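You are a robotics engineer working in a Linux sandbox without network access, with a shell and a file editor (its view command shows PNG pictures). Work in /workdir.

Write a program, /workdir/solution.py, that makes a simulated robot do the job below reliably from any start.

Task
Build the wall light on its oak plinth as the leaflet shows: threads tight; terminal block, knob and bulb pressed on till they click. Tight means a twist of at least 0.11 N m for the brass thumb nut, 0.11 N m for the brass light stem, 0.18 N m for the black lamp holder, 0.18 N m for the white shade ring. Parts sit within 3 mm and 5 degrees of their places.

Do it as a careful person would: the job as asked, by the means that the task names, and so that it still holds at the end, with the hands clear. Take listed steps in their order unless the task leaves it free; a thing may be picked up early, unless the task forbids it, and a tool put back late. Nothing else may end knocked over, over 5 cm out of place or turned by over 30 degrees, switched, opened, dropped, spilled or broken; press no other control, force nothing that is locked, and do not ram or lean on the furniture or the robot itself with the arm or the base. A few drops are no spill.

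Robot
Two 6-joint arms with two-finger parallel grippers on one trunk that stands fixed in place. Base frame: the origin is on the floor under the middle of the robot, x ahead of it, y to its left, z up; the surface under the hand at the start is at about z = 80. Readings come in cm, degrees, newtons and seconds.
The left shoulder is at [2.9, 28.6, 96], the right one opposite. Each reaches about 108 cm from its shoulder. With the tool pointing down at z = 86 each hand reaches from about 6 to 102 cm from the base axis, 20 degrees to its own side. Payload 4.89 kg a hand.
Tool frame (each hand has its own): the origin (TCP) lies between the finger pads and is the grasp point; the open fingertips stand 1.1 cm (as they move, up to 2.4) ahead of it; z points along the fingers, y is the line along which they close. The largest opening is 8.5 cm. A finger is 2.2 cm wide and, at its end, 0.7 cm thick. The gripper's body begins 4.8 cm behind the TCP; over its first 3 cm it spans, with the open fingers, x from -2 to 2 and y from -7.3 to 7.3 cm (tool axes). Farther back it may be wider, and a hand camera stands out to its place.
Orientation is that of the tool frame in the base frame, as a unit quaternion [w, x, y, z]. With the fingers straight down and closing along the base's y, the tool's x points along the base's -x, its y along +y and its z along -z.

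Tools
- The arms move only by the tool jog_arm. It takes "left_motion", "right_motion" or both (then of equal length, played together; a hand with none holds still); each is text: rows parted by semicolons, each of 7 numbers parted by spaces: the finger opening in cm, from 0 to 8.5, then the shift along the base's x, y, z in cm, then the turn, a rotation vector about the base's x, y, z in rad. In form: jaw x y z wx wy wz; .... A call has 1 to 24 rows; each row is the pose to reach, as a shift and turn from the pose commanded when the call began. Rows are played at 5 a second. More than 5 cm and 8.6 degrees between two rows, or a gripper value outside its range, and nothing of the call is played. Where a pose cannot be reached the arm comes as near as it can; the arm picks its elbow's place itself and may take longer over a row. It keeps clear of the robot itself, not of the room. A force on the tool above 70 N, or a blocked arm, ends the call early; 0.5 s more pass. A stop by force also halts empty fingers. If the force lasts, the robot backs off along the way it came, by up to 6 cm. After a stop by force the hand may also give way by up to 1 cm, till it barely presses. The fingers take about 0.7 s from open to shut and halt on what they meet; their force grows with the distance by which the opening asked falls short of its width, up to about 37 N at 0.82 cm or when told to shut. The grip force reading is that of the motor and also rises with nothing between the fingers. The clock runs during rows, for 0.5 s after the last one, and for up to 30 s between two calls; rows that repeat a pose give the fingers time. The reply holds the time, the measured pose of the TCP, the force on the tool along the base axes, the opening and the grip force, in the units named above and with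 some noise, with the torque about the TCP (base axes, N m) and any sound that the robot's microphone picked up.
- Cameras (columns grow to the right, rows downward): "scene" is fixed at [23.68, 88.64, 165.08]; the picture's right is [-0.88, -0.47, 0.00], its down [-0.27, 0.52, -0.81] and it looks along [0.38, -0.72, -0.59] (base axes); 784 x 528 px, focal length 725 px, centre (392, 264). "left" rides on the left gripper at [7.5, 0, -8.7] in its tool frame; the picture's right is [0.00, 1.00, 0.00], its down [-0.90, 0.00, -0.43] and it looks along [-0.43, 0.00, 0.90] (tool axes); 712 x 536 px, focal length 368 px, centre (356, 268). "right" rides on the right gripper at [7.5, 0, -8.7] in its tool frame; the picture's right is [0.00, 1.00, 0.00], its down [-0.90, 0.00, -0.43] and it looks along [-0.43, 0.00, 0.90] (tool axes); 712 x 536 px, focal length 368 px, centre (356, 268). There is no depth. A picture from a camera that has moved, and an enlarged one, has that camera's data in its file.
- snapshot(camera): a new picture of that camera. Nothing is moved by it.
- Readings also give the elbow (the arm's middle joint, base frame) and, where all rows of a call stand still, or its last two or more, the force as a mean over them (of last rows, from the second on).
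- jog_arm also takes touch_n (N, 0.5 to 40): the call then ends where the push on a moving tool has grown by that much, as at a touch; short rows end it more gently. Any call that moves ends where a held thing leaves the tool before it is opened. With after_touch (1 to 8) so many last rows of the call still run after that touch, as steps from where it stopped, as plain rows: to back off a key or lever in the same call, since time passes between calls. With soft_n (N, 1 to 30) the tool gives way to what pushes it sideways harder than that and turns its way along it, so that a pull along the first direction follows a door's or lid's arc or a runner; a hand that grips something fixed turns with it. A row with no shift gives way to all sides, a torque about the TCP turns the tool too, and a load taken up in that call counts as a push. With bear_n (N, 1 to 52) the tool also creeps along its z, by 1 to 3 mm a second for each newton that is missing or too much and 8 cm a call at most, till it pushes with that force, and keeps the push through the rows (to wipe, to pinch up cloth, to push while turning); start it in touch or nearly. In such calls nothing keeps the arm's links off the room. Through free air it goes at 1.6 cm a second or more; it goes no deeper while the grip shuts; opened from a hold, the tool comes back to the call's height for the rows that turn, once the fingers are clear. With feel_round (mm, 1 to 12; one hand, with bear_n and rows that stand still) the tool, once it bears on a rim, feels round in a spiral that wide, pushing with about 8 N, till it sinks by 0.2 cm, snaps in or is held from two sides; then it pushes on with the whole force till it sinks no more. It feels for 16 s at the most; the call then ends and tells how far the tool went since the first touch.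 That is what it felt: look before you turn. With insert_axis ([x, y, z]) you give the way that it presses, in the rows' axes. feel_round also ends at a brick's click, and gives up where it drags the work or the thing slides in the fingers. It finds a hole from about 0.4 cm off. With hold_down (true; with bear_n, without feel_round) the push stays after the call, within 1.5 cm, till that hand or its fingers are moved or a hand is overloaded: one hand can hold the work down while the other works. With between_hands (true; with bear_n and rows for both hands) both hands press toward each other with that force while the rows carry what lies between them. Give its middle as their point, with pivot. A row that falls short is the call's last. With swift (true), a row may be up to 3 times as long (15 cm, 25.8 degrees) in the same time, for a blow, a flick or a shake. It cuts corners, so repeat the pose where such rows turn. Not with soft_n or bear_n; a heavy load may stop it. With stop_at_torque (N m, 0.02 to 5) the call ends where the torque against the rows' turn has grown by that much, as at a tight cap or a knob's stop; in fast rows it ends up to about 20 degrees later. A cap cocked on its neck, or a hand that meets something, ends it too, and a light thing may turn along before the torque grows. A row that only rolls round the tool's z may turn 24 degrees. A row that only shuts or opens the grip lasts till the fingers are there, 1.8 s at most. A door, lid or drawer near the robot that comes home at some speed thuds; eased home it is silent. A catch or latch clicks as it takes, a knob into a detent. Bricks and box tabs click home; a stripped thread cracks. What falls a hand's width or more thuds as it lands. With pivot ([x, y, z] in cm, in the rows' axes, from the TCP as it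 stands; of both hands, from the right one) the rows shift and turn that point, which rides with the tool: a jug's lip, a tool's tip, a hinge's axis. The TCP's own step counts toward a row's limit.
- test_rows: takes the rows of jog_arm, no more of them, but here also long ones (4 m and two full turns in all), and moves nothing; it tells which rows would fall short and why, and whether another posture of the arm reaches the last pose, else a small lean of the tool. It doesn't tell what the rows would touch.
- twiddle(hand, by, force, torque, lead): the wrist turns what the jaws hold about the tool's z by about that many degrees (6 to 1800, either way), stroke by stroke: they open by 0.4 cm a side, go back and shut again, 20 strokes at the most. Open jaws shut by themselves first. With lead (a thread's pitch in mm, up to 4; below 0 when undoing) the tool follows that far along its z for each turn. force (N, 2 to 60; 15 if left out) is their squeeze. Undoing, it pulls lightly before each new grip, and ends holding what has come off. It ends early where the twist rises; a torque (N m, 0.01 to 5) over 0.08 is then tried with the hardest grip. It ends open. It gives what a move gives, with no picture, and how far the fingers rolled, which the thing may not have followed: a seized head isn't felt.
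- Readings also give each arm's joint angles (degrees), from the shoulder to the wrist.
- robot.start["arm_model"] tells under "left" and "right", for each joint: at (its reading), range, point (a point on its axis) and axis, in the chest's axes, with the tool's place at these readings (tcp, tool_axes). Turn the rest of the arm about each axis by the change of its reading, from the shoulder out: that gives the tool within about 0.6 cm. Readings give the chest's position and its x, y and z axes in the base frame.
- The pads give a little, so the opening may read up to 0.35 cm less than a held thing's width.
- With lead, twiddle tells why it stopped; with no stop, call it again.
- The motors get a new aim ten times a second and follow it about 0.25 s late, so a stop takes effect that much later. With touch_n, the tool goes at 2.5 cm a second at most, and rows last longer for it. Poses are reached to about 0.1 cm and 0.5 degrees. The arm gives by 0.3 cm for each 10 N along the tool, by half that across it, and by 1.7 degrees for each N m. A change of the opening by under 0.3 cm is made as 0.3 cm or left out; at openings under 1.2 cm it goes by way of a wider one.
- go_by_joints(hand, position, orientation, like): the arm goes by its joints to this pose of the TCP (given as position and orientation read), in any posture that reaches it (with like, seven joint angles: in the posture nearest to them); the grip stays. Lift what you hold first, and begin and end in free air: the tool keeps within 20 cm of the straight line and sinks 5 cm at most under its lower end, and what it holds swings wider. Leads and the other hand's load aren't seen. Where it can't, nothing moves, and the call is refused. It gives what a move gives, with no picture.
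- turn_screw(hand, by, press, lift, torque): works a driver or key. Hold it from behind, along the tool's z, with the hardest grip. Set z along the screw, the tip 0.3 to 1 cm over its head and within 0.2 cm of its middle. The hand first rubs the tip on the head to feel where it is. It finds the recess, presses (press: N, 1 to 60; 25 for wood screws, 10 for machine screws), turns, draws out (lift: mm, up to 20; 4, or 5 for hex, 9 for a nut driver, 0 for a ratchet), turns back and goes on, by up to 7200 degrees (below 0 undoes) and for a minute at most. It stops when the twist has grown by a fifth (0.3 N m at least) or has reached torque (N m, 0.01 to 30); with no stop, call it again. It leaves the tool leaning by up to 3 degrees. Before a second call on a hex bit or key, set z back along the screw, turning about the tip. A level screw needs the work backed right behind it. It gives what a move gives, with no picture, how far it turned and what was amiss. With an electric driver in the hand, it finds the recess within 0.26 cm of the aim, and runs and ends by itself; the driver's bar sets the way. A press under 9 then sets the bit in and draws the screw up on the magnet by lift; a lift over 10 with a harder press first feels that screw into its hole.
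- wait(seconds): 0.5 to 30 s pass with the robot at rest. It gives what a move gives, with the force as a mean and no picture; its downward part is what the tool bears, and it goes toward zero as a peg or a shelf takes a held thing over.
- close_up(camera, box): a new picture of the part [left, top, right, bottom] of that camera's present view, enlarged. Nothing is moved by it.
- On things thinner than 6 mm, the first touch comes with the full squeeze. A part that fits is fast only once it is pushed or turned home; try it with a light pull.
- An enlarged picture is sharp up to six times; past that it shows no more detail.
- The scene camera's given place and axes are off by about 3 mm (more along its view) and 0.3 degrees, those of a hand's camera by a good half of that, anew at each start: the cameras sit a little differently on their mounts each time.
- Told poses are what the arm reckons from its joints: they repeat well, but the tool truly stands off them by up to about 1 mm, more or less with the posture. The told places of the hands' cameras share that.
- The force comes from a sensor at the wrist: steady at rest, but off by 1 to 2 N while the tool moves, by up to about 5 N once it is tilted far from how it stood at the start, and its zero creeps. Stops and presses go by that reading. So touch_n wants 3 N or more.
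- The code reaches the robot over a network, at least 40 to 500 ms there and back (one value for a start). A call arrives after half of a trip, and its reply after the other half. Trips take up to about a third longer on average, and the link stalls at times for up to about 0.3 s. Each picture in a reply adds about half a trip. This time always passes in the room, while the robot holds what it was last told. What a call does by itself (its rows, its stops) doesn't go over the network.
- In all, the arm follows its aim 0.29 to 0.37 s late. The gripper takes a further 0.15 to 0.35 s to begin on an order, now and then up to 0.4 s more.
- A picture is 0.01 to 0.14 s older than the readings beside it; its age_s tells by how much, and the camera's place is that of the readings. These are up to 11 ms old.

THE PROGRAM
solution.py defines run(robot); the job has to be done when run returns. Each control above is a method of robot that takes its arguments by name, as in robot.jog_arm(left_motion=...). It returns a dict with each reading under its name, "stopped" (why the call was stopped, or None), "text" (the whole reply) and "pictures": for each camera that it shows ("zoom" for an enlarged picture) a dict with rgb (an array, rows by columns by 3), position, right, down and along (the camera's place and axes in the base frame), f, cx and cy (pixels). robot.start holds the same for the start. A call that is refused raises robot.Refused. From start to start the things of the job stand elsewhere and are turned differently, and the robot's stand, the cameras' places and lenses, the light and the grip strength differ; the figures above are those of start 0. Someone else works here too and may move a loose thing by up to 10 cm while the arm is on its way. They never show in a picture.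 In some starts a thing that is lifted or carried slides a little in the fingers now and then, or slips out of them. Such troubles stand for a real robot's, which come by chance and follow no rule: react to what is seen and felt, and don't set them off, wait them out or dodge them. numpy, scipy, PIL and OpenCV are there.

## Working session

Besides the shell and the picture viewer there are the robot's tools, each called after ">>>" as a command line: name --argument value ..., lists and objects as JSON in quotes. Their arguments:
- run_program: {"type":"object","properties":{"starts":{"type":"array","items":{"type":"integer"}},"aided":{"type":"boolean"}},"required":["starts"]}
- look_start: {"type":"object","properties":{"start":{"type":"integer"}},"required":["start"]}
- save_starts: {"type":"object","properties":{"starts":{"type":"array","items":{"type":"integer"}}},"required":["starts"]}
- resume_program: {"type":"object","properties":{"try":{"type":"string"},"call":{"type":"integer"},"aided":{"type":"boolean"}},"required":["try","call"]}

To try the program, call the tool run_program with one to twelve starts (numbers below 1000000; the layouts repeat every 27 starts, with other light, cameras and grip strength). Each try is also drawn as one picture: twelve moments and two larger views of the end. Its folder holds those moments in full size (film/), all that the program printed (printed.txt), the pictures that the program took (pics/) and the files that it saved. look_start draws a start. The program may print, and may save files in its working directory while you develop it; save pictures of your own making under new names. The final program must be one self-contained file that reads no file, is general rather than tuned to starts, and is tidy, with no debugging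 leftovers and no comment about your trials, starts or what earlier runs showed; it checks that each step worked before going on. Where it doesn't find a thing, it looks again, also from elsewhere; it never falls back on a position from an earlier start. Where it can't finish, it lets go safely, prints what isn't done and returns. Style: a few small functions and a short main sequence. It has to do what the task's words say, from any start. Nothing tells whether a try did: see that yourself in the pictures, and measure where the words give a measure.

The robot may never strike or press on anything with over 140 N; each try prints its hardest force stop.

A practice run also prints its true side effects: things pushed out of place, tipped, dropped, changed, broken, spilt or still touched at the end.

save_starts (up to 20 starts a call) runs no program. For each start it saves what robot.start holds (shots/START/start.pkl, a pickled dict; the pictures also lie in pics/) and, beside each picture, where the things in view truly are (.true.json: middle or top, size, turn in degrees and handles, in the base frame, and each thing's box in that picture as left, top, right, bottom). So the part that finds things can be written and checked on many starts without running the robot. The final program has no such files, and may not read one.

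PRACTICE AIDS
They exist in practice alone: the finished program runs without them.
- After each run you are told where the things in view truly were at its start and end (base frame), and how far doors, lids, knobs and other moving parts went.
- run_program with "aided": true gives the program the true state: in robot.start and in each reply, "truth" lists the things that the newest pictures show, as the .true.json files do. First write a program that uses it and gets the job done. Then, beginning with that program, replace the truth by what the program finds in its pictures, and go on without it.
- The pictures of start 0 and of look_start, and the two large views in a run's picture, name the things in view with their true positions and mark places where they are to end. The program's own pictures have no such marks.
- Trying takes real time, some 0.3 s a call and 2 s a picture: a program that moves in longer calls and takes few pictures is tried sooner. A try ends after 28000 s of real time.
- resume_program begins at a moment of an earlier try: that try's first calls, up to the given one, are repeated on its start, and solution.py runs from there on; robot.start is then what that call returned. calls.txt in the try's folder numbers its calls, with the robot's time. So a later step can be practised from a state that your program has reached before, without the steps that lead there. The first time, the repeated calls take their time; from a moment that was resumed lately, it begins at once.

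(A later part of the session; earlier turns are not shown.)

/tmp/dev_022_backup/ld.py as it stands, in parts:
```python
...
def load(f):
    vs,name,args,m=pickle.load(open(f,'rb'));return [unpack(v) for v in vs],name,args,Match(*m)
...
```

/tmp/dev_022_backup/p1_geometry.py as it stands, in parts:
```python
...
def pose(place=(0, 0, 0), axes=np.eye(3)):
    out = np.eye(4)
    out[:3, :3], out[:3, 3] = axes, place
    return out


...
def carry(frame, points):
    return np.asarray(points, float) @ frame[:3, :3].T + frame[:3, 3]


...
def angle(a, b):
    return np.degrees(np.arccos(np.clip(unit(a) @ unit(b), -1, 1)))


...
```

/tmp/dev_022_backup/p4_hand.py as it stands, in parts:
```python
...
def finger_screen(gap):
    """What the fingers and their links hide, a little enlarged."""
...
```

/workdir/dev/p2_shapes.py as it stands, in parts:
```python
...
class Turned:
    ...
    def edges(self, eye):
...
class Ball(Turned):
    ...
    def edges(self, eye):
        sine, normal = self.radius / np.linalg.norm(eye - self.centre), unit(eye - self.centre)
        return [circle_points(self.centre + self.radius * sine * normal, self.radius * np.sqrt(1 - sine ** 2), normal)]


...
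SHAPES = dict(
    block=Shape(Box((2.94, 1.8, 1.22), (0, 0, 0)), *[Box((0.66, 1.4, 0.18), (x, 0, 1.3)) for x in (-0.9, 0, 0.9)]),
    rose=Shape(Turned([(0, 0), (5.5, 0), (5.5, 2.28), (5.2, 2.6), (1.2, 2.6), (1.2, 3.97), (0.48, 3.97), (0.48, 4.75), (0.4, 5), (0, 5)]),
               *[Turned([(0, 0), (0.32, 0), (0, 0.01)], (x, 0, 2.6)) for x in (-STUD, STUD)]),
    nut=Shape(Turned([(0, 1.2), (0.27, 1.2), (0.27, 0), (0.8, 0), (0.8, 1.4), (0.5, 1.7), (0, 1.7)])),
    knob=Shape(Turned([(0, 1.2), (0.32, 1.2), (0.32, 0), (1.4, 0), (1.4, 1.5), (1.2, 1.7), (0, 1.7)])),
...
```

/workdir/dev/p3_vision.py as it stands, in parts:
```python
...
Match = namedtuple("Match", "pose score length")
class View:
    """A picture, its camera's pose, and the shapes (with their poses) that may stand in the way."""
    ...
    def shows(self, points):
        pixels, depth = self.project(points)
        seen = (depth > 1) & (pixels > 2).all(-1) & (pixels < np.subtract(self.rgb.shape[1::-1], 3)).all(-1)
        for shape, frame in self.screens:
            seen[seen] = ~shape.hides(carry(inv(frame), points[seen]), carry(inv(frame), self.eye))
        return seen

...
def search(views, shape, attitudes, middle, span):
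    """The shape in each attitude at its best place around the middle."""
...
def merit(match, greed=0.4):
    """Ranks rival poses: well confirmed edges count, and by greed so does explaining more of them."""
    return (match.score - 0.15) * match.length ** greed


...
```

>>> run_program --starts '[290,256,258,259]'

```text
start 290: the program ran to its end; ended at 495 s after 376 calls; force stops 0; side effects: none; picture: runs/027_start290/film.png
truly, at the start (base frame, cm): brass cover rose middle [86.5, 13.5, 83.4], turned -90.0 degrees; brass gallery cup middle [76.7, 18.9, 81.5], turned 161.0 degrees; green enamel shade middle [85.5, -26.5, 82.4], turned -90.0 degrees; lever terminal block middle [66.0, 1.0, 81.2], turned 178.0 degrees; brass thumb nut middle [84.8, 22.3, 81.7], turned 129.0 degrees; brass thumb nut middle [72.5, 27.6, 80.8], turned 179.0 degrees; black dimmer knob middle [62.8, -15.5, 80.8], turned -129.0 degrees; brass light stem middle [69.0, 16.9, 81.8], turned 84.0 degrees; black lamp holder middle [68.8, -4.8, 83.1], turned 111.0 degrees; white shade ring middle [54.0, -32.0, 80.6], turned -15.0 degrees; opal globe bulb middle [71.5, -25.2, 84.1], turned -90.0 degrees; oak moulding middle [72.0, -49.0, 84.0], turned -90.0 degrees; drill driver chuck middle [88.7, 36.0, 100.7], turned to -0.0 degrees (shut 0.0, open 360.0); green block battery middle [79.0, -43.0, 80.8], turned -90.0 degrees; oak light plinth middle [81.0, -5.0, 83.9], turned -90.0 degrees; wall light kit board middle [81.0, -5.0, 81.0], turned -90.0 degrees
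truly, at the end (base frame, cm): brass cover rose middle [81.2, -2.6, 85.6], turned -90.0 degrees; brass gallery cup middle [76.7, 18.9, 81.5], turned 161.0 degrees; green enamel shade middle [85.5, -26.5, 82.4], turned -90.0 degrees; lever terminal block middle [81.1, -2.5, 84.0], turned 90.0 degrees; brass thumb nut middle [81.1, 1.1, 86.5], turned 5.0 degrees; brass thumb nut middle [72.5, 27.6, 80.8], turned 179.0 degrees; black dimmer knob middle [62.8, -15.5, 80.8], turned -129.0 degrees; brass light stem middle [69.0, 17.1, 81.8], turned 87.0 degrees; black lamp holder middle [68.8, -4.8, 83.1], turned 111.0 degrees; white shade ring middle [54.0, -32.0, 80.6], turned -15.0 degrees; opal globe bulb middle [71.5, -25.2, 84.1], turned -90.0 degrees
truly, parts that move: drill driver chuck turns from 0 (shut) to 360 (open) degrees: -0 at the start, -0 to -0 on the way, -0 at the end; drill driver battery release button slides from 0 (shut) to 4 (open) mm: -0 at the start, -0 to -0 on the way, -0 at the end; drill driver trigger slides from 0 (shut) to 8 (open) mm: -0 at the start, -0 to -0 on the way, -0 at the end; drill driver direction switch slides from 0 (shut) to 8 (open) mm: 0 at the start, 0 to 0 on the way, 0 at the end; arbor press lever turns from 0 (shut) to 100 (open) degrees: -0 at the start, -0 to -0 on the way, -0 at the end; arbor press ram slides from 0 (shut) to 40 (open) mm: -0 at the start, -0 to -0 on the way, -0 at the end; glue gun switch turns from -8 (shut) to 8 (open) degrees: -8 at the start, -8 to -8 on the way, -8 at the end; smoke detector test button slides from 0 (shut) to 4 (open) mm: -0 at the start, -0 to -0 on the way, -0 at the end
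block: it is not where it was seen
nut1: dropped on purpose
Not done: nut2, knob, stem, cup, holder, shade, ring, bulb

start 256: the program ran to its end; ended at 707 s after 591 calls; force stops 0; side effects: none; picture: runs/027_start256/film.png
truly, at the start (base frame, cm): brass cover rose middle [87.7, 23.7, 83.4], turned -114.0 degrees; brass gallery cup middle [73.1, 19.5, 81.5], turned -70.0 degrees; green enamel shade middle [85.5, -16.5, 82.4], turned -90.0 degrees; lever terminal block middle [66.5, 23.6, 81.4], turned 0.0 degrees; brass thumb nut middle [69.2, 11.3, 81.7], turned -44.0 degrees; brass thumb nut middle [69.3, 35.7, 81.7], turned -145.0 degrees; black dimmer knob middle [68.6, -7.2, 81.7], turned 56.0 degrees; brass light stem middle [80.6, 33.4, 81.8], turned -135.0 degrees; black lamp holder middle [56.8, -3.1, 82.2], turned -128.0 degrees; white shade ring middle [59.3, -19.7, 80.6], turned 145.0 degrees; opal globe bulb middle [71.5, -15.2, 84.1], turned -90.0 degrees; oak moulding middle [72.0, -39.0, 84.0], turned -90.0 degrees; drill driver chuck middle [88.7, 46.0, 100.7], turned to -0.0 degrees (shut 0.0, open 360.0); green block battery middle [79.0, -33.0, 80.8], turned -90.0 degrees; smoke detector test button middle [84.8, -38.0, 83.4], slid to -0.0 (shut 0.0, open 0.4); oak light plinth middle [81.0, 5.0, 83.9], turned -90.0 degrees
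truly, at the end (base frame, cm): brass cover rose middle [81.2, 7.4, 85.6], turned -90.0 degrees; brass gallery cup middle [73.1, 19.5, 81.5], turned -70.0 degrees; green enamel shade middle [85.5, -16.5, 82.4], turned -90.0 degrees; lever terminal block middle [81.1, 7.5, 84.0], turned -90.0 degrees; brass thumb nut middle [81.1, 11.1, 86.5], turned -98.0 degrees; brass thumb nut middle [81.1, 3.9, 86.5], turned 174.0 degrees; black dimmer knob middle [81.1, -1.2, 84.3], turned -31.0 degrees; brass light stem middle [80.5, 33.2, 81.8], turned -103.0 degrees; black lamp holder middle [56.8, -3.1, 82.2], turned -128.0 degrees; white shade ring middle [59.3, -19.7, 80.6], turned 145.0 degrees; opal globe bulb middle [71.5, -15.2, 84.1], turned -90.0 degrees
truly, parts that move: drill driver chuck turns from 0 (shut) to 360 (open) degrees: -0 at the start, -0 to -0 on the way, -0 at the end; smoke detector test button slides from 0 (shut) to 4 (open) mm: -0 at the start, -0 to -0 on the way, -0 at the end; drill driver direction switch slides from 0 (shut) to 8 (open) mm: 0 at the start, 0 to 0 on the way, 0 at the end; drill driver battery release button slides from 0 (shut) to 4 (open) mm: -0 at the start, -0 to -0 on the way, -0 at the end; arbor press ram slides from 0 (shut) to 40 (open) mm: -0 at the start, -0 to -0 on the way, -0 at the end; glue gun trigger slides from 0 (shut) to 12 (open) mm: -0 at the start, -0 to -0 on the way, -0 at the end; glue gun switch turns from -8 (shut) to 8 (open) degrees: -8 at the start, -8 to -8 on the way, -8 at the end; arbor press lever turns from 0 (shut) to 100 (open) degrees: -0 at the start, -0 to -0 on the way, -0 at the end
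nut1: dropped on purpose
nut2: dropped on purpose
knob: dropped on purpose
knob: the fingers did not find it
Not done: stem, cup, holder, shade, ring, bulb

start 258: the program ran to its end; ended at 866 s after 633 calls; force stops 0; side effects: none; picture: runs/027_start258/film.png
truly, at the start (base frame, cm): brass cover rose middle [88.9, 32.0, 83.4], turned 82.0 degrees; brass gallery cup middle [67.3, 29.3, 81.5], turned -71.0 degrees; green enamel shade middle [87.6, -13.2, 82.4], turned 78.0 degrees; lever terminal block middle [68.8, 17.2, 81.6], turned 22.0 degrees; brass thumb nut middle [82.8, 43.3, 80.8], turned -2.0 degrees; brass thumb nut middle [65.2, 36.7, 80.8], turned -94.0 degrees; black dimmer knob middle [56.4, 5.6, 80.8], turned 77.0 degrees; brass light stem middle [68.2, 22.6, 81.8], turned -64.0 degrees; black lamp holder middle [67.5, -1.8, 83.1], turned 51.0 degrees; white shade ring middle [71.6, -19.8, 81.5], turned -44.0 degrees; opal globe bulb middle [57.5, -11.4, 81.9], turned -135.0 degrees; drill driver chuck middle [88.7, 51.0, 100.7], turned to -0.0 degrees (shut 0.0, open 360.0); drill driver trigger middle [98.2, 51.0, 95.9], slid to -0.0 (shut 0.0, open 0.8); drill driver middle [99.5, 51.0, 94.4], turned 90.0 degrees; blue crew t-shirt middle [84.0, 66.3, 84.5], its own corners (two of the hem, then the upper outer ends) [[73.2, 65.5, 80.8], [85.0, 66.9, 80.1], [73.6, 59.8, 80.1], [76.7, 72.3, 80.1]], the middle of its top edge [96.7, 63.1, 80.3], 11% lying open
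truly, at the end (base frame, cm): brass cover rose middle [81.2, 12.4, 85.6], turned 90.0 degrees; brass gallery cup middle [67.3, 29.3, 81.5], turned -71.0 degrees; lever terminal block middle [81.1, 12.5, 84.0], turned -90.0 degrees; brass thumb nut middle [81.1, 16.1, 86.5], turned -38.0 degrees; brass thumb nut middle [81.1, 8.9, 86.5], turned -126.0 degrees; black dimmer knob middle [81.1, 3.8, 84.3], turned 136.0 degrees; brass light stem middle [81.2, 12.4, 90.5], turned -172.0 degrees; black lamp holder middle [67.4, -1.8, 83.1], turned 49.0 degrees; white shade ring middle [71.6, -19.8, 81.5], turned -44.0 degrees; opal globe bulb middle [57.5, -11.4, 81.9], turned -135.0 degrees
truly, parts that move: drill driver chuck turns from 0 (shut) to 360 (open) degrees: -0 at the start, -0 to -0 on the way, -0 at the end; drill driver trigger slides from 0 (shut) to 8 (open) mm: -0 at the start, -0 to -0 on the way, -0 at the end; drill driver direction switch slides from 0 (shut) to 8 (open) mm: 0 at the start, 0 to 0 on the way, 0 at the end; drill driver battery release button slides from 0 (shut) to 4 (open) mm: -0 at the start, -0 to -0 on the way, -0 at the end; glue gun trigger slides from 0 (shut) to 12 (open) mm: -0 at the start, -0 to -0 on the way, -0 at the end; arbor press ram slides from 0 (shut) to 40 (open) mm: -0 at the start, -0 to -0 on the way, -0 at the end; smoke detector test button slides from 0 (shut) to 4 (open) mm: -0 at the start, -0 to -0 on the way, -0 at the end; glue gun switch turns from -8 (shut) to 8 (open) degrees: -8 at the start, -8 to -8 on the way, -8 at the end
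block: dropped on purpose
nut2: dropped on purpose
stem: dropped on purpose
stem: it is not where it was seen
Not done: cup, holder, shade, ring, bulb

start 259: the program ran to its end; ended at 781 s after 544 calls; force stops 0; side effects: none; picture: runs/027_start259/film.png
truly, at the start (base frame, cm): brass cover rose middle [81.5, 18.5, 83.4], turned -90.0 degrees; brass gallery cup middle [62.6, 17.6, 81.5], turned -150.0 degrees; green enamel shade middle [80.5, -21.5, 82.4], turned -90.0 degrees; lever terminal block middle [78.2, 33.4, 80.7], turned 35.0 degrees; brass thumb nut middle [66.2, 9.8, 81.7], turned 96.0 degrees; brass thumb nut middle [63.9, 34.2, 80.8], turned 157.0 degrees; black dimmer knob middle [63.0, -5.5, 81.7], turned 8.0 degrees; brass light stem middle [67.9, 28.2, 81.8], turned 138.0 degrees; black lamp holder middle [54.1, -11.3, 82.2], turned -133.0 degrees; white shade ring middle [64.3, -34.1, 80.6], turned 103.0 degrees; opal globe bulb middle [66.5, -20.2, 84.1], turned -90.0 degrees; oak moulding middle [67.0, -44.0, 84.0], turned -90.0 degrees; green block battery middle [74.0, -38.0, 80.8], turned -90.0 degrees; oak light plinth middle [76.0, 0.0, 83.9], turned -90.0 degrees; drill driver chuck middle [83.7, 41.0, 100.7], turned to -0.0 degrees (shut 0.0, open 360.0); smoke detector test button middle [79.8, -43.0, 83.4], slid to -0.0 (shut 0.0, open 0.4)
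truly, at the end (base frame, cm): brass cover rose middle [76.2, 2.4, 85.6], turned -90.0 degrees; brass gallery cup middle [62.7, 17.6, 81.5], turned -150.0 degrees; green enamel shade middle [80.5, -21.6, 82.4], turned -90.0 degrees; lever terminal block middle [76.1, 2.5, 84.0], turned 90.0 degrees; brass thumb nut middle [76.1, 6.1, 86.5], turned 41.0 degrees; brass thumb nut middle [76.1, -1.1, 86.5], turned 92.0 degrees; black dimmer knob middle [76.1, -6.2, 84.3], turned 36.0 degrees; brass light stem middle [67.7, 27.9, 81.8], turned -132.0 degrees; black lamp holder middle [54.1, -11.3, 82.2], turned -133.0 degrees; white shade ring middle [64.3, -34.1, 80.6], turned 103.0 degrees; opal globe bulb middle [66.5, -20.2, 84.1], turned -90.0 degrees; glue gun switch middle [75.0, -62.0, 94.9], turned to -8.0 degrees (shut -8.0, open 8.0); oak moulding middle [67.0, -44.0, 84.0], turned -90.0 degrees
truly, parts that move: drill driver chuck turns from 0 (shut) to 360 (open) degrees: -0 at the start, -0 to -0 on the way, -0 at the end; smoke detector test button slides from 0 (shut) to 4 (open) mm: -0 at the start, -0 to -0 on the way, -0 at the end; glue gun switch turns from -8 (shut) to 8 (open) degrees: -8 at the start, -8 to -8 on the way, -8 at the end; drill driver trigger slides from 0 (shut) to 8 (open) mm: -0 at the start, -0 to -0 on the way, -0 at the end; drill driver direction switch slides from 0 (shut) to 8 (open) mm: 0 at the start, 0 to 0 on the way, 0 at the end; arbor press ram slides from 0 (shut) to 40 (open) mm: -0 at the start, -0 to -0 on the way, -0 at the end; arbor press lever turns from 0 (shut) to 100 (open) degrees: -0 at the start, -0 to -0 on the way, -0 at the end; fluted dowel slides from 0 (shut) to 25 (open) mm: 0 at the start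, 0 to 0 on the way, 0 at the end
block: dropped on purpose
block: it is not where it was seen
rose: dropped on purpose
knob: dropped on purpose
Not done: stem, cup, holder, shade, ring, bulb
```

```bash
cd /workdir; python3 - <<'E'
import re,glob
for f in sorted(glob.glob('runs/027_*/log.txt')):
    print('==',f); scan=None
    for l in open(f):
        if l.startswith('  #') or 'TEST' in l: continue
        if '> note_fallen' in l: scan=[]; print(l.strip()[:60]); continue
        if '! note_fallen' in l:
            scan.sort(key=lambda x:-x[0])
            for s in scan[:6]: print('      ',s[1][:150])
            print(l.strip()[:150]); scan=None; continue
        if scan is not None:
            m=re.search(r'identify \d+ \w+ score (\S+) len (\S+)',l)
            if m: scan.append(((float(m[1])-.15)*float(m[2])**.4,l.strip().split(' ',3)[3]))
        elif re.search(r'! |note_nearby|> survey|> set_down|> complete',l): print(l.strip()[:150])
E
```

```text
== runs/027_start256/log.txt
#2 t0 r3 ! plan {'nut1': 1, 'nut2': 1, 'knob': 1}
#2 t0 r3 > complete block
#2 t0 r3 > survey
#80 t105 r239 > complete rose
#103 t136 r310 > complete nut1
#116 t151 r342 ! DROP nut1 p[79.54 10.81 90.13] tilt 0.3 dir -45 yaw 0.1
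#121 t157 r350 > note_nearby nut1
#127 t162 r359 > note_fallen nut1
       identify 39 nut score 0.72 len 23.0 p[79.45 10.78 85.74] tilt 0.3 dir -98 yaw 179.9 mid [79.44 10.78 86.59]
       identify 44 nut score 0.72 len 22.8 p[79.44 10.77 85.75] tilt 0.2 dir -108 yaw -0.0 mid [79.44 10.77 86.6 ]
       identify 47 nut score 0.72 len 22.8 p[79.45 10.79 85.72] tilt 0.3 dir -110 yaw -0.0 mid [79.45 10.78 86.57]
       identify 40 nut score 0.70 len 22.8 p[79.45 10.77 85.73] tilt 0.2 dir -174 yaw 0.0 mid [79.45 10.77 86.58]
       identify 26 nut score 0.72 len 13.3 p[73.3  -1.86 81.99] tilt 86.5 dir 0 yaw 0.0 mid [74.15 -1.86 82.04]
       identify 46 nut score 0.59 len 16.2 p[73.26 11.65 82.39] tilt 86.5 dir 0 yaw 0.1 mid [74.11 11.65 82.44]
#193 t170 r440 ! note_fallen True p[79.45 10.78 85.74] tilt 0.3 dir -98 yaw 179.9
#263 t316 r836 > complete nut2
#276 t334 r874 ! DROP nut2 p[80.87  5.01 89.97] tilt 0.3 dir 138 yaw -30.0
#281 t340 r884 > note_nearby nut2
#287 t345 r893 > note_fallen nut2
       identify 87 nut score 0.72 len 23.0 p[80.85  4.98 85.7 ] tilt 0.4 dir 121 yaw 0.0 mid [80.85  4.98 86.55]
       identify 74 nut score 0.71 len 22.9 p[80.85  4.97 85.69] tilt 0.7 dir 105 yaw -0.0 mid [80.85  4.98 86.54]
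       identify 79 nut score 0.72 len 19.0 p[80.97 11.07 85.67] tilt 0.1 dir -123 yaw 0.0 mid [80.97 11.07 86.52]
       identify 84 nut score 0.70 len 15.8 p[80.98 11.07 85.64] tilt 0.1 dir 120 yaw 0.0 mid [80.98 11.08 86.49]
       identify 86 nut score 0.73 len 13.5 p[73.33 11.83 81.77] tilt 86.7 dir -0 yaw -0.1 mid [74.18 11.83 81.82]
       identify 66 nut score 0.71 len 13.6 p[73.34 -1.92 81.75] tilt 86.7 dir 0 yaw 0.1 mid [74.19 -1.92 81.79]
#353 t354 r994 ! note_fallen True p[80.85  4.98 85.7 ] tilt 0.4 dir 121 yaw 0.0
#426 t505 r1436 > complete knob
#441 t528 r1479 ! DROP knob p[80.82 -0.66 86.24] tilt 0.3 dir -34 yaw -0.2
#446 t534 r1489 > note_nearby knob
#452 t540 r1503 > note_fallen knob
       identify 104 knob score 0.78 len 32.1 p[78.37 -0.9  84.37] tilt 88.3 dir 102 yaw 102.3 mid [ 7.82e+01 -7.00e-02  8.44e+01]
       identify 105 knob score 0.76 len 32.1 p[78.37 -0.9  84.37] tilt 88.4 dir 101 yaw 102.3 mid [ 7.82e+01 -7.00e-02  8.44e+01]
       identify 121 knob score 0.79 len 5.6 p[74.39 12.5  81.11] tilt 92.4 dir 0 yaw 179.7 mid [75.24 12.51 81.07]
       identify 110 knob score 0.73 len 6.9 p[85.05  7.04 84.12] tilt 77.7 dir -5 yaw 4.0 mid [85.88  6.98 84.3 ]
       identify 107 knob score 0.68 len 7.3 p[81.78  3.74 84.43] tilt 88.1 dir -79 yaw -73.0 mid [81.94  2.9  84.46]
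       identify 115 knob score 0.64 len 7.9 p[84.62  9.45 83.99] tilt 74.8 dir 31 yaw 36.2 mid [85.32  9.88 84.22]
#508 t555 r1602 ! note_fallen True p[78.37 -0.9  84.37] tilt 88.3 dir 102 yaw 102.3
#520 t597 r1654 ! pick the fingers did not find it
#538 t629 r1709 > set_down right
#558 t659 r1768 > set_down left
== runs/027_start258/log.txt
#2 t0 r3 ! plan {'block': 1, 'nut2': 1, 'stem': 1}
#2 t0 r3 > complete block
#2 t0 r3 > survey
#69 t88 r194 ! DROP block p[79.44 13.89 89.25] tilt 0.3 dir 71 yaw -90.2
#74 t95 r208 > note_nearby block
#91 t116 r250 > set_down left
#122 t163 r352 > complete rose
#145 t194 r412 > complete nut1
#219 t332 r799 > complete nut2
#230 t346 r826 > set_down left
#250 t376 r894 ! DROP nut2 p[78.57  6.16 91.27] tilt 0.2 dir 172 yaw -15.4
#255 t382 r904 > note_nearby nut2
#261 t387 r914 > note_fallen nut2
       identify 39 nut score 0.77 len 22.6 p[78.56  6.13 83.22] tilt 0.5 dir -178 yaw -179.8 mid [78.55  6.13 84.07]
       identify 40 nut score 0.76 len 22.8 p[78.55  6.12 83.24] tilt 0.6 dir 125 yaw 0.0 mid [78.55  6.13 84.09]
       identify 45 nut score 0.76 len 22.8 p[78.56  6.12 83.22] tilt 0.6 dir 122 yaw 0.0 mid [78.55  6.13 84.07]
       identify 59 nut score 0.72 len 22.5 p[81.04 16.1  85.78] tilt 0.4 dir 175 yaw 0.0 mid [81.04 16.1  86.63]
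       identify 54 nut score 0.72 len 21.6 p[81.05 16.1  85.77] tilt 0.4 dir -152 yaw -0.0 mid [81.04 16.1  86.62]
       identify 61 nut score 0.70 len 13.6 p[73.34 16.8  81.98] tilt 86.5 dir -0 yaw -0.1 mid [74.19 16.8  82.04]
#327 t394 r1013 ! note_fallen True p[78.56  6.13 83.22] tilt 0.5 dir -178 yaw -179.8
#403 t555 r1479 > complete knob
#428 t590 r1573 > complete stem
#440 t610 r1614 > set_down left
#460 t642 r1667 ! DROP stem p[79.43 10.34 90.71] tilt 0.5 dir 19 yaw 14.7
#465 t650 r1678 > note_nearby stem
#471 t653 r1685 > note_fallen stem
       identify 82 stem score 0.68 len 13.7 p[75.21  0.92 82.12] tilt 100.4 dir 88 yaw -93.3 mid [75.35  4.2  81.52]
       identify 93 stem score 0.63 len 17.2 p[85.87 16.88 85.81] tilt 123.7 dir 180 yaw -11.8 mid [83.09 16.89 83.95]
       identify 86 stem score 0.73 len 10.3 p[75.21  0.87 82.17] tilt 103.3 dir 87 yaw -94.5 mid [75.36  4.12 81.4 ]
       identify 85 stem score 0.58 len 21.7 p[85.05  8.1  86.73] tilt 123.4 dir 180 yaw 12.6 mid [82.26  8.12 84.9 ]
       identify 92 stem score 0.65 len 12.9 p[87.38 11.71 84.35] tilt 124.3 dir 173 yaw -10.7 mid [84.64 12.05 82.47]
       identify 97 stem score 0.59 len 17.1 p[87.06 17.85 84.02] tilt 123.8 dir -180 yaw -13.1 mid [84.28 17.84 82.17]
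#517 t660 r1748 ! note_fallen True p[84.59  8.05 87.43] tilt 123.4 dir 179 yaw 13.0
#523 t679 r1782 ! examine it is not where it was seen
#523 t679 r1782 > note_nearby stem
#547 t711 r1845 > set_down left
#567 t747 r1910 > set_down left
== runs/027_start259/log.txt
#2 t0 r3 ! plan {'block': 1, 'rose': 1, 'knob': 1}
#2 t0 r3 > complete block
#2 t0 r3 > survey
#69 t98 r209 ! DROP block p[74.9   2.61 88.69] tilt 0.3 dir 45 yaw 90.3
#74 t105 r221 > note_nearby block
#88 t123 r256 ! examine it is not where it was seen
#88 t123 r256 > note_fallen block
       identify 18 block score 0.67 len 30.4 p[70.75 -2.46 84.19] tilt 178.1 dir -3 yaw 34.8 mid [70.78 -2.46 83.45]
       identify 14 block score 0.62 len 30.4 p[70.79 -2.48 84.27] tilt 178.2 dir -3 yaw 34.8 mid [70.81 -2.48 83.53]
       identify 15 block score 0.88 len 8.5 p[81.13 -0.66 81.86] tilt 92.3 dir 0 yaw 90.2 mid [81.87 -0.65 81.83]
       identify 21 block score 0.52 len 26.5 p[76.53  2.01 84.4 ] tilt 176.2 dir 174 yaw 90.2 mid [76.48  2.02 83.66]
       identify 10 block score 0.75 len 7.8 p[71.33 -7.66 81.7 ] tilt 89.4 dir -90 yaw 0.1 mid [71.33 -8.4  81.71]
       identify 7 block score 0.50 len 23.6 p[83.97 -7.65 81.45] tilt 93.0 dir -180 yaw -89.9 mid [83.23 -7.66 81.41]
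#144 t141 r361 ! note_fallen True p[70.75 -2.46 84.19] tilt 178.1 dir -3 yaw 34.8
#157 t192 r426 > set_down right
#178 t231 r489 > set_down left
#211 t297 r650 > complete rose
#224 t318 r693 ! DROP rose p[73.33  2.41 89.59] tilt 0.2 dir -150 yaw -89.7
#229 t325 r704 > note_nearby rose
#235 t329 r715 > note_fallen rose
       identify 58 rose score 0.68 len 176.4 p[73.79  2.4  84.1 ] tilt 12.9 dir 180 yaw -121.4 mid [73.24  2.41 86.54]
       identify 54 rose score 0.68 len 176.2 p[73.8   2.41 84.1 ] tilt 12.9 dir 179 yaw 178.7 mid [73.24  2.41 86.54]
       identify 53 rose score 0.67 len 176.5 p[73.8   2.41 84.1 ] tilt 12.9 dir 179 yaw 120.4 mid [73.24  2.41 86.54]
       identify 51 rose score 0.24 len 188.8 p[73.77  2.66 84.6 ] tilt 24.6 dir -118 yaw -92.0 mid [73.28  1.74 86.88]
       identify 50 rose score 0.19 len 190.1 p[73.6   2.81 86.62] tilt 33.8 dir -96 yaw -90.4 mid [73.45  1.43 88.7 ]
       identify 57 rose score 0.11 len 142.4 p[74.1   3.52 83.23] tilt 38.7 dir 85 yaw 89.1 mid [74.24  5.07 85.19]
#265 t337 r766 ! note_fallen True p[73.79  2.4  84.1 ] tilt 12.9 dir 180 yaw -121.4
#288 t379 r849 > complete nut1
#359 t514 r1240 > complete nut2
#433 t664 r1707 > complete knob
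#448 t688 r1746 ! DROP knob p[73.22 -6.15 87.43] tilt 0.2 dir 60 yaw 0.3
#453 t695 r1756 > note_nearby knob
#459 t700 r1767 > note_fallen knob
       identify 86 knob score 0.66 len 41.9 p[73.25 -6.32 83.08] tilt 0.1 dir 144 yaw 0.0 mid [73.25 -6.32 83.93]
       identify 87 knob score 0.65 len 41.8 p[73.24 -6.34 83.07] tilt 0.3 dir 67 yaw 0.0 mid [73.25 -6.33 83.92]
       identify 83 knob score 0.67 len 31.8 p[73.25 -6.33 84.57] tilt 179.8 dir -55 yaw -180.0 mid [73.25 -6.33 83.72]
       identify 82 knob score 0.63 len 36.6 p[73.26 -6.33 83.07] tilt 0.4 dir 162 yaw -179.9 mid [73.25 -6.33 83.92]
       identify 92 knob score 0.79 len 5.2 p[80.6   2.21 83.59] tilt 69.6 dir -1 yaw 0.3 mid [81.4   2.19 83.89]
       identify 96 knob score 0.80 len 4.7 p[80.49  2.77 83.7 ] tilt 71.7 dir 6 yaw -0.8 mid [81.29  2.85 83.97]
#515 t718 r1868 ! note_fallen True p[73.25 -6.32 83.08] tilt 0.1 dir 144 yaw 0.0
== runs/027_start290/log.txt
#2 t0 r3 ! plan {'nut1': 1}
#2 t0 r3 > complete block
#2 t0 r3 > survey
#60 t78 r176 ! examine it is not where it was seen
#60 t78 r176 > note_nearby block
#66 t84 r194 > survey
#144 t196 r410 > complete rose
#167 t227 r475 > complete nut1
#180 t245 r508 ! DROP nut1 p[80.25 -1.43 90.68] tilt 0.5 dir -97 yaw -14.9
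#185 t252 r518 > note_nearby nut1
#193 t263 r538 > note_fallen nut1
       identify 58 nut score 0.68 len 21.3 p[78.81 -1.28 86.45] tilt 89.1 dir 50 yaw 21.9 mid [79.36 -0.63 86.46]
       identify 51 nut score 0.65 len 22.3 p[78.8  -1.29 86.47] tilt 89.1 dir 49 yaw 45.5 mid [79.35 -0.64 86.49]
       identify 50 nut score 0.65 len 21.8 p[78.81 -1.28 86.46] tilt 89.3 dir 50 yaw 45.0 mid [79.36 -0.64 86.47]
       identify 48 nut score 0.62 len 10.0 p[ 8.542e+01 -8.000e-02  8.592e+01] tilt 126.3 dir -151 yaw 32.2 mid [84.82 -0.4  85.41]
       identify 34 nut score 0.86 len 3.2 p[ 82.4  -10.75  81.95] tilt 50.1 dir -161 yaw -155.5 mid [ 81.79 -10.97  82.49]
       identify 43 nut score 0.68 len 6.4 p[86.58 -2.38 85.24] tilt 120.3 dir -178 yaw 12.9 mid [85.85 -2.4  84.81]
#259 t272 r629 ! note_fallen True p[78.81 -1.28 86.45] tilt 89.1 dir 50 yaw 21.9
#270 t307 r683 > set_down right
#290 t338 r753 > set_down left
```

```bash
cd /workdir/dev; cat ld.py | head -30; cat > t_scan.py <<'E'
from p8_fit import *
import pickle,glob,re,sys
def unpack(t):
    rgb,cam,f,c,s=t
    return View(rgb,cam,f,c,[(SHAPES[n] if isinstance(n,str) else finger_screen(round(n,1)),T) for n,T in s])
for f in sorted(glob.glob('/workdir/runs/%s_*/log.txt'%sys.argv[1])):
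    scan=None
    for l in open(f):
        if '> note_fallen' in l: scan=[]; print(f[-17:-8],l.strip()[:60]); continue
        if '! note_fallen' in l:
            scan.sort(key=lambda x:-x[0])
            for s in scan[:7]: print('      ',s[1])
            scan=None; continue
        m=re.search(r'identify (\d+) (\w+) score (\S+) len (\S+)',l)
        if scan is not None and m and float(m[3])>.4:
            vs,name,args,mt=pickle.load(open(glob.glob(f[:-7]+'ov/%03d_*.pkl'%int(m[1]))[0],'rb')); vs=[unpack(v) for v in vs]; mt=Match(*mt)
            sh=[];sl=[]
            for v in vs:
                p,pc=v.edges(SHAPES[name],mt.pose); s=v.shows(p); sh.append(s.mean())
            if max(sh)>.5: scan.append((merit(mt),'%s score %.2f len %.1f sight %s tilt %.0f mid %s'%(m[1],mt.score,mt.length,np.round(sh,2),angle(mt.pose[:3,2],Z),carry(mt.pose,SHAPES[name].middle).round(1))))
E
PYTHONPATH=.:$PYTHONPATH python3 t_scan.py 027
```

```text
from p8_fit import *
import pickle,glob,sys,time,re
from mont import mont
def unpack(p):
    rgb,cam,f,c,scr=p
    return View(rgb,cam,f,c,[(SHAPES[n] if isinstance(n,str) else finger_screen(round(n,1)),T) for n,T in scr])
def load(f):
    vs,name,args,m=pickle.load(open(f,'rb'));return [unpack(v) for v in vs],name,args,Match(*m)
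src=open('/workdir/dev/tail.py').read();exec(src[src.index('def fmt'):src.index('def pack')])
_start256 #127 t162 r359 > note_fallen nut1
       39 score 0.72 len 23.0 sight [1. 1.] tilt 0 mid [79.4 10.8 86.6]
       44 score 0.72 len 22.8 sight [1. 1.] tilt 0 mid [79.4 10.8 86.6]
       47 score 0.72 len 22.8 sight [1. 1.] tilt 0 mid [79.5 10.8 86.6]
       40 score 0.70 len 22.8 sight [1. 1.] tilt 0 mid [79.4 10.8 86.6]
       26 score 0.72 len 13.3 sight [0.63 0.62] tilt 86 mid [74.1 -1.9 82. ]
       46 score 0.59 len 16.2 sight [0.71 0.71] tilt 87 mid [74.1 11.6 82.4]
       36 score 0.49 len 21.0 sight [1. 1.] tilt 84 mid [74.8  7.3 86. ]
_start256 #287 t345 r893 > note_fallen nut2
       87 score 0.72 len 23.0 sight [1. 1.] tilt 0 mid [80.8  5.  86.5]
       74 score 0.71 len 22.9 sight [1. 1.] tilt 1 mid [80.8  5.  86.5]
       79 score 0.72 len 19.0 sight [0.74 0.86] tilt 0 mid [81.  11.1 86.5]
       84 score 0.70 len 15.8 sight [0.41 0.61] tilt 0 mid [81.  11.1 86.5]
       86 score 0.73 len 13.5 sight [0.63 0.63] tilt 87 mid [74.2 11.8 81.8]
       66 score 0.71 len 13.6 sight [0.63 0.56] tilt 87 mid [74.2 -1.9 81.8]
       82 score 0.58 len 14.7 sight [0.71 0.75] tilt 123 mid [86.5 13.1 83.1]
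_start256 #452 t540 r1503 > note_fallen knob
       104 score 0.78 len 32.1 sight [1. 1.] tilt 88 mid [78.2 -0.1 84.4]
       105 score 0.76 len 32.1 sight [1. 1.] tilt 88 mid [78.2 -0.1 84.4]
_start258 #261 t387 r914 > note_fallen nut2
       39 score 0.77 len 22.6 sight [1. 1.] tilt 1 mid [78.6  6.1 84.1]
       40 score 0.76 len 22.8 sight [1. 1.] tilt 1 mid [78.5  6.1 84.1]
       45 score 0.76 len 22.8 sight [1. 1.] tilt 1 mid [78.6  6.1 84.1]
       59 score 0.72 len 22.5 sight [0.95 0.85] tilt 0 mid [81.  16.1 86.6]
       54 score 0.72 len 21.6 sight [0.95 0.85] tilt 0 mid [81.  16.1 86.6]
       61 score 0.70 len 13.6 sight [0.64 0.64] tilt 87 mid [74.2 16.8 82. ]
       41 score 0.70 len 13.0 sight [0.63 0.63] tilt 87 mid [74.1  3.1 82. ]
_start258 #471 t653 r1685 > note_fallen stem
       89 score 0.53 len 24.6 sight [0.53 0.54] tilt 123 mid [81.8  8.1 85.6]
       90 score 0.42 len 41.5 sight [0.99 1.  ] tilt 180 mid [79.4 10.3 87.8]
       83 score 0.45 len 28.5 sight [0.81 0.7 ] tilt 97 mid [76.5  1.9 82.5]
       98 score 0.41 len 37.7 sight [0.77 0.8 ] tilt 86 mid [76.5 17.7 84.4]
       99 score 0.76 len 4.5 sight [0.53 0.53] tilt 125 mid [75.5 16.7 80.8]
_start259 #88 t123 r256 > note_fallen block
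       18 score 0.67 len 30.4 sight [0.72 0.72] tilt 178 mid [70.8 -2.5 83.4]
       14 score 0.62 len 30.4 sight [0.94 0.95] tilt 178 mid [70.8 -2.5 83.5]
       21 score 0.52 len 26.5 sight [0.93 0.93] tilt 176 mid [76.5  2.  83.7]
       7 score 0.50 len 23.6 sight [0.68 0.31] tilt 93 mid [83.2 -7.7 81.4]
       11 score 0.45 len 29.1 sight [0.74 0.4 ] tilt 90 mid [83.1 -7.1 80.7]
       28 score 0.47 len 17.3 sight [0.58 0.48] tilt 179 mid [77.2  7.3 83.3]
_start259 #235 t329 r715 > note_fallen rose
       58 score 0.68 len 176.4 sight [1. 1.] tilt 13 mid [73.2  2.4 86.5]
       54 score 0.68 len 176.2 sight [1. 1.] tilt 13 mid [73.2  2.4 86.5]
       53 score 0.67 len 176.5 sight [1. 1.] tilt 13 mid [73.2  2.4 86.5]
_start259 #459 t700 r1767 > note_fallen knob
       86 score 0.66 len 41.9 sight [1. 1.] tilt 0 mid [73.2 -6.3 83.9]
       87 score 0.65 len 41.8 sight [1. 1.] tilt 0 mid [73.2 -6.3 83.9]
       83 score 0.67 len 31.8 sight [1. 1.] tilt 180 mid [73.3 -6.3 83.7]
       82 score 0.63 len 36.6 sight [0.91 0.88] tilt 0 mid [73.3 -6.3 83.9]
       100 score 0.51 len 13.6 sight [0.34 0.6 ] tilt 82 mid [82.3  9.2 81.1]
       103 score 0.47 len 14.7 sight [0.74 0.59] tilt 94 mid [70.4  7.6 82.2]
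_start290 #193 t263 r538 > note_fallen nut1
       58 score 0.68 len 21.3 sight [1. 1.] tilt 89 mid [79.4 -0.6 86.5]
       51 score 0.65 len 22.3 sight [1. 1.] tilt 89 mid [79.4 -0.6 86.5]
       50 score 0.65 len 21.8 sight [1. 1.] tilt 89 mid [79.4 -0.6 86.5]
       48 score 0.62 len 10.0 sight [0.58 0.6 ] tilt 126 mid [84.8 -0.4 85.4]
       33 score 0.60 len 6.2 sight [0.55 0.2 ] tilt 58 mid [ 87.6 -11.8  81.6]
       56 score 0.45 len 9.9 sight [0.5  0.52] tilt 92 mid [75.3  3.  82.5]
```

```bash
cd /workdir; python3 dev/lg.py 027 258 460 570 | grep -v "^  #" | grep -v TEST | awk '!/identify/ || NR>30 || 0' | cut -c1-170 | tail -32
```

```text
#465 t650 r1678 > find_again stem
#465 t650 r1678 > note_nearby stem
#471 t653 r1685 > note_fallen stem
#517 t660 r1748 ! note_fallen True p[84.59  8.05 87.43] tilt 123.4 dir 179 yaw 13.0
#517 t660 r1748 > examine left stem
#523 t679 r1782 ! examine it is not where it was seen
#523 t679 r1782 > free_hands
#523 t679 r1782 > find_again stem
#523 t679 r1782 > note_nearby stem
#529 t685 r1794 identify 102 stem score 0.48 len 47.5 p[70.83 -2.71 80.39] tilt 81.6 dir 117 yaw 118.5 mid [69.36  0.24 80.88]
#529 t685 r1794 > examine left stem
#536 t696 r1815 identify 103 stem score 0.67 len 42.7 p[68.78  1.93 81.82] tilt 89.8 dir -61 yaw -63.0 mid [70.38 -0.99 81.84]
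#536 t696 r1815 > examine left stem
#542 t700 r1826 identify 104 stem score 0.63 len 41.3 p[68.8   1.92 81.81] tilt 90.2 dir -61 yaw 114.1 mid [70.4 -1.  81.8]
#542 t700 r1826 seen p[68.8   1.92 81.81] tilt 90.2 dir -61 yaw -61.3
#542 t700 r1826 seen p[68.8   1.92 81.81] tilt 90.2 dir -61 yaw -61.3
#542 t700 r1826 > pick stem
#542 t700 r1826 > best_grasp stem
#542 t700 r1828 grasp left incline 90 width 6.67 shallow False open 8.27 direct False
#547 t711 r1845 > set_down left
#551 t720 r1869 fit 105 check_hold stem score 0.65 len 17.5 p[60.55  3.92 82.88] tilt 90.1 dir 135 yaw 113.0 moved [ 0.04  0.04 -0.01] 0.1 deg
#551 t720 r1869 fit 106 check_hold stem score 0.70 len 18.0 p[60.61  3.94 82.8 ] tilt 90.1 dir 135 yaw 79.9 moved [ 0.09  0.06 -0.09] 0.2 deg
#553 t724 r1877 > let_go left
#555 t726 r1881 > examine left stem
#561 t732 r1894 identify 107 stem score 0.65 len 48.0 p[60.67  4.07 80.86] tilt 89.6 dir 135 yaw 134.6 mid [58.32  6.43 80.88]
#561 t732 r1894 seen p[60.67  4.07 80.86] tilt 89.6 dir 135 yaw -45.2
#561 t732 r1894 > pick stem
#561 t732 r1894 > best_grasp stem
#561 t732 r1895 grasp left incline 80 width 1.8 shallow False open 3.4000000000000004 direct False
#567 t747 r1910 > set_down left
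#570 t752 r1919 fit 108 check_hold stem score 0.52 len 18.5 p[52.2   6.06 82.02] tilt 0.6 dir 91 yaw -90.2 moved [ 0.01 -0.13  0.07] 0.6 deg
#570 t752 r1919 fit 109 check_hold stem score 0.54 len 18.5 p[52.19  6.02 82.09] tilt 0.3 dir 70 yaw -90.2 moved [ 0.01 -0.18  0.14] 0.2 deg
```

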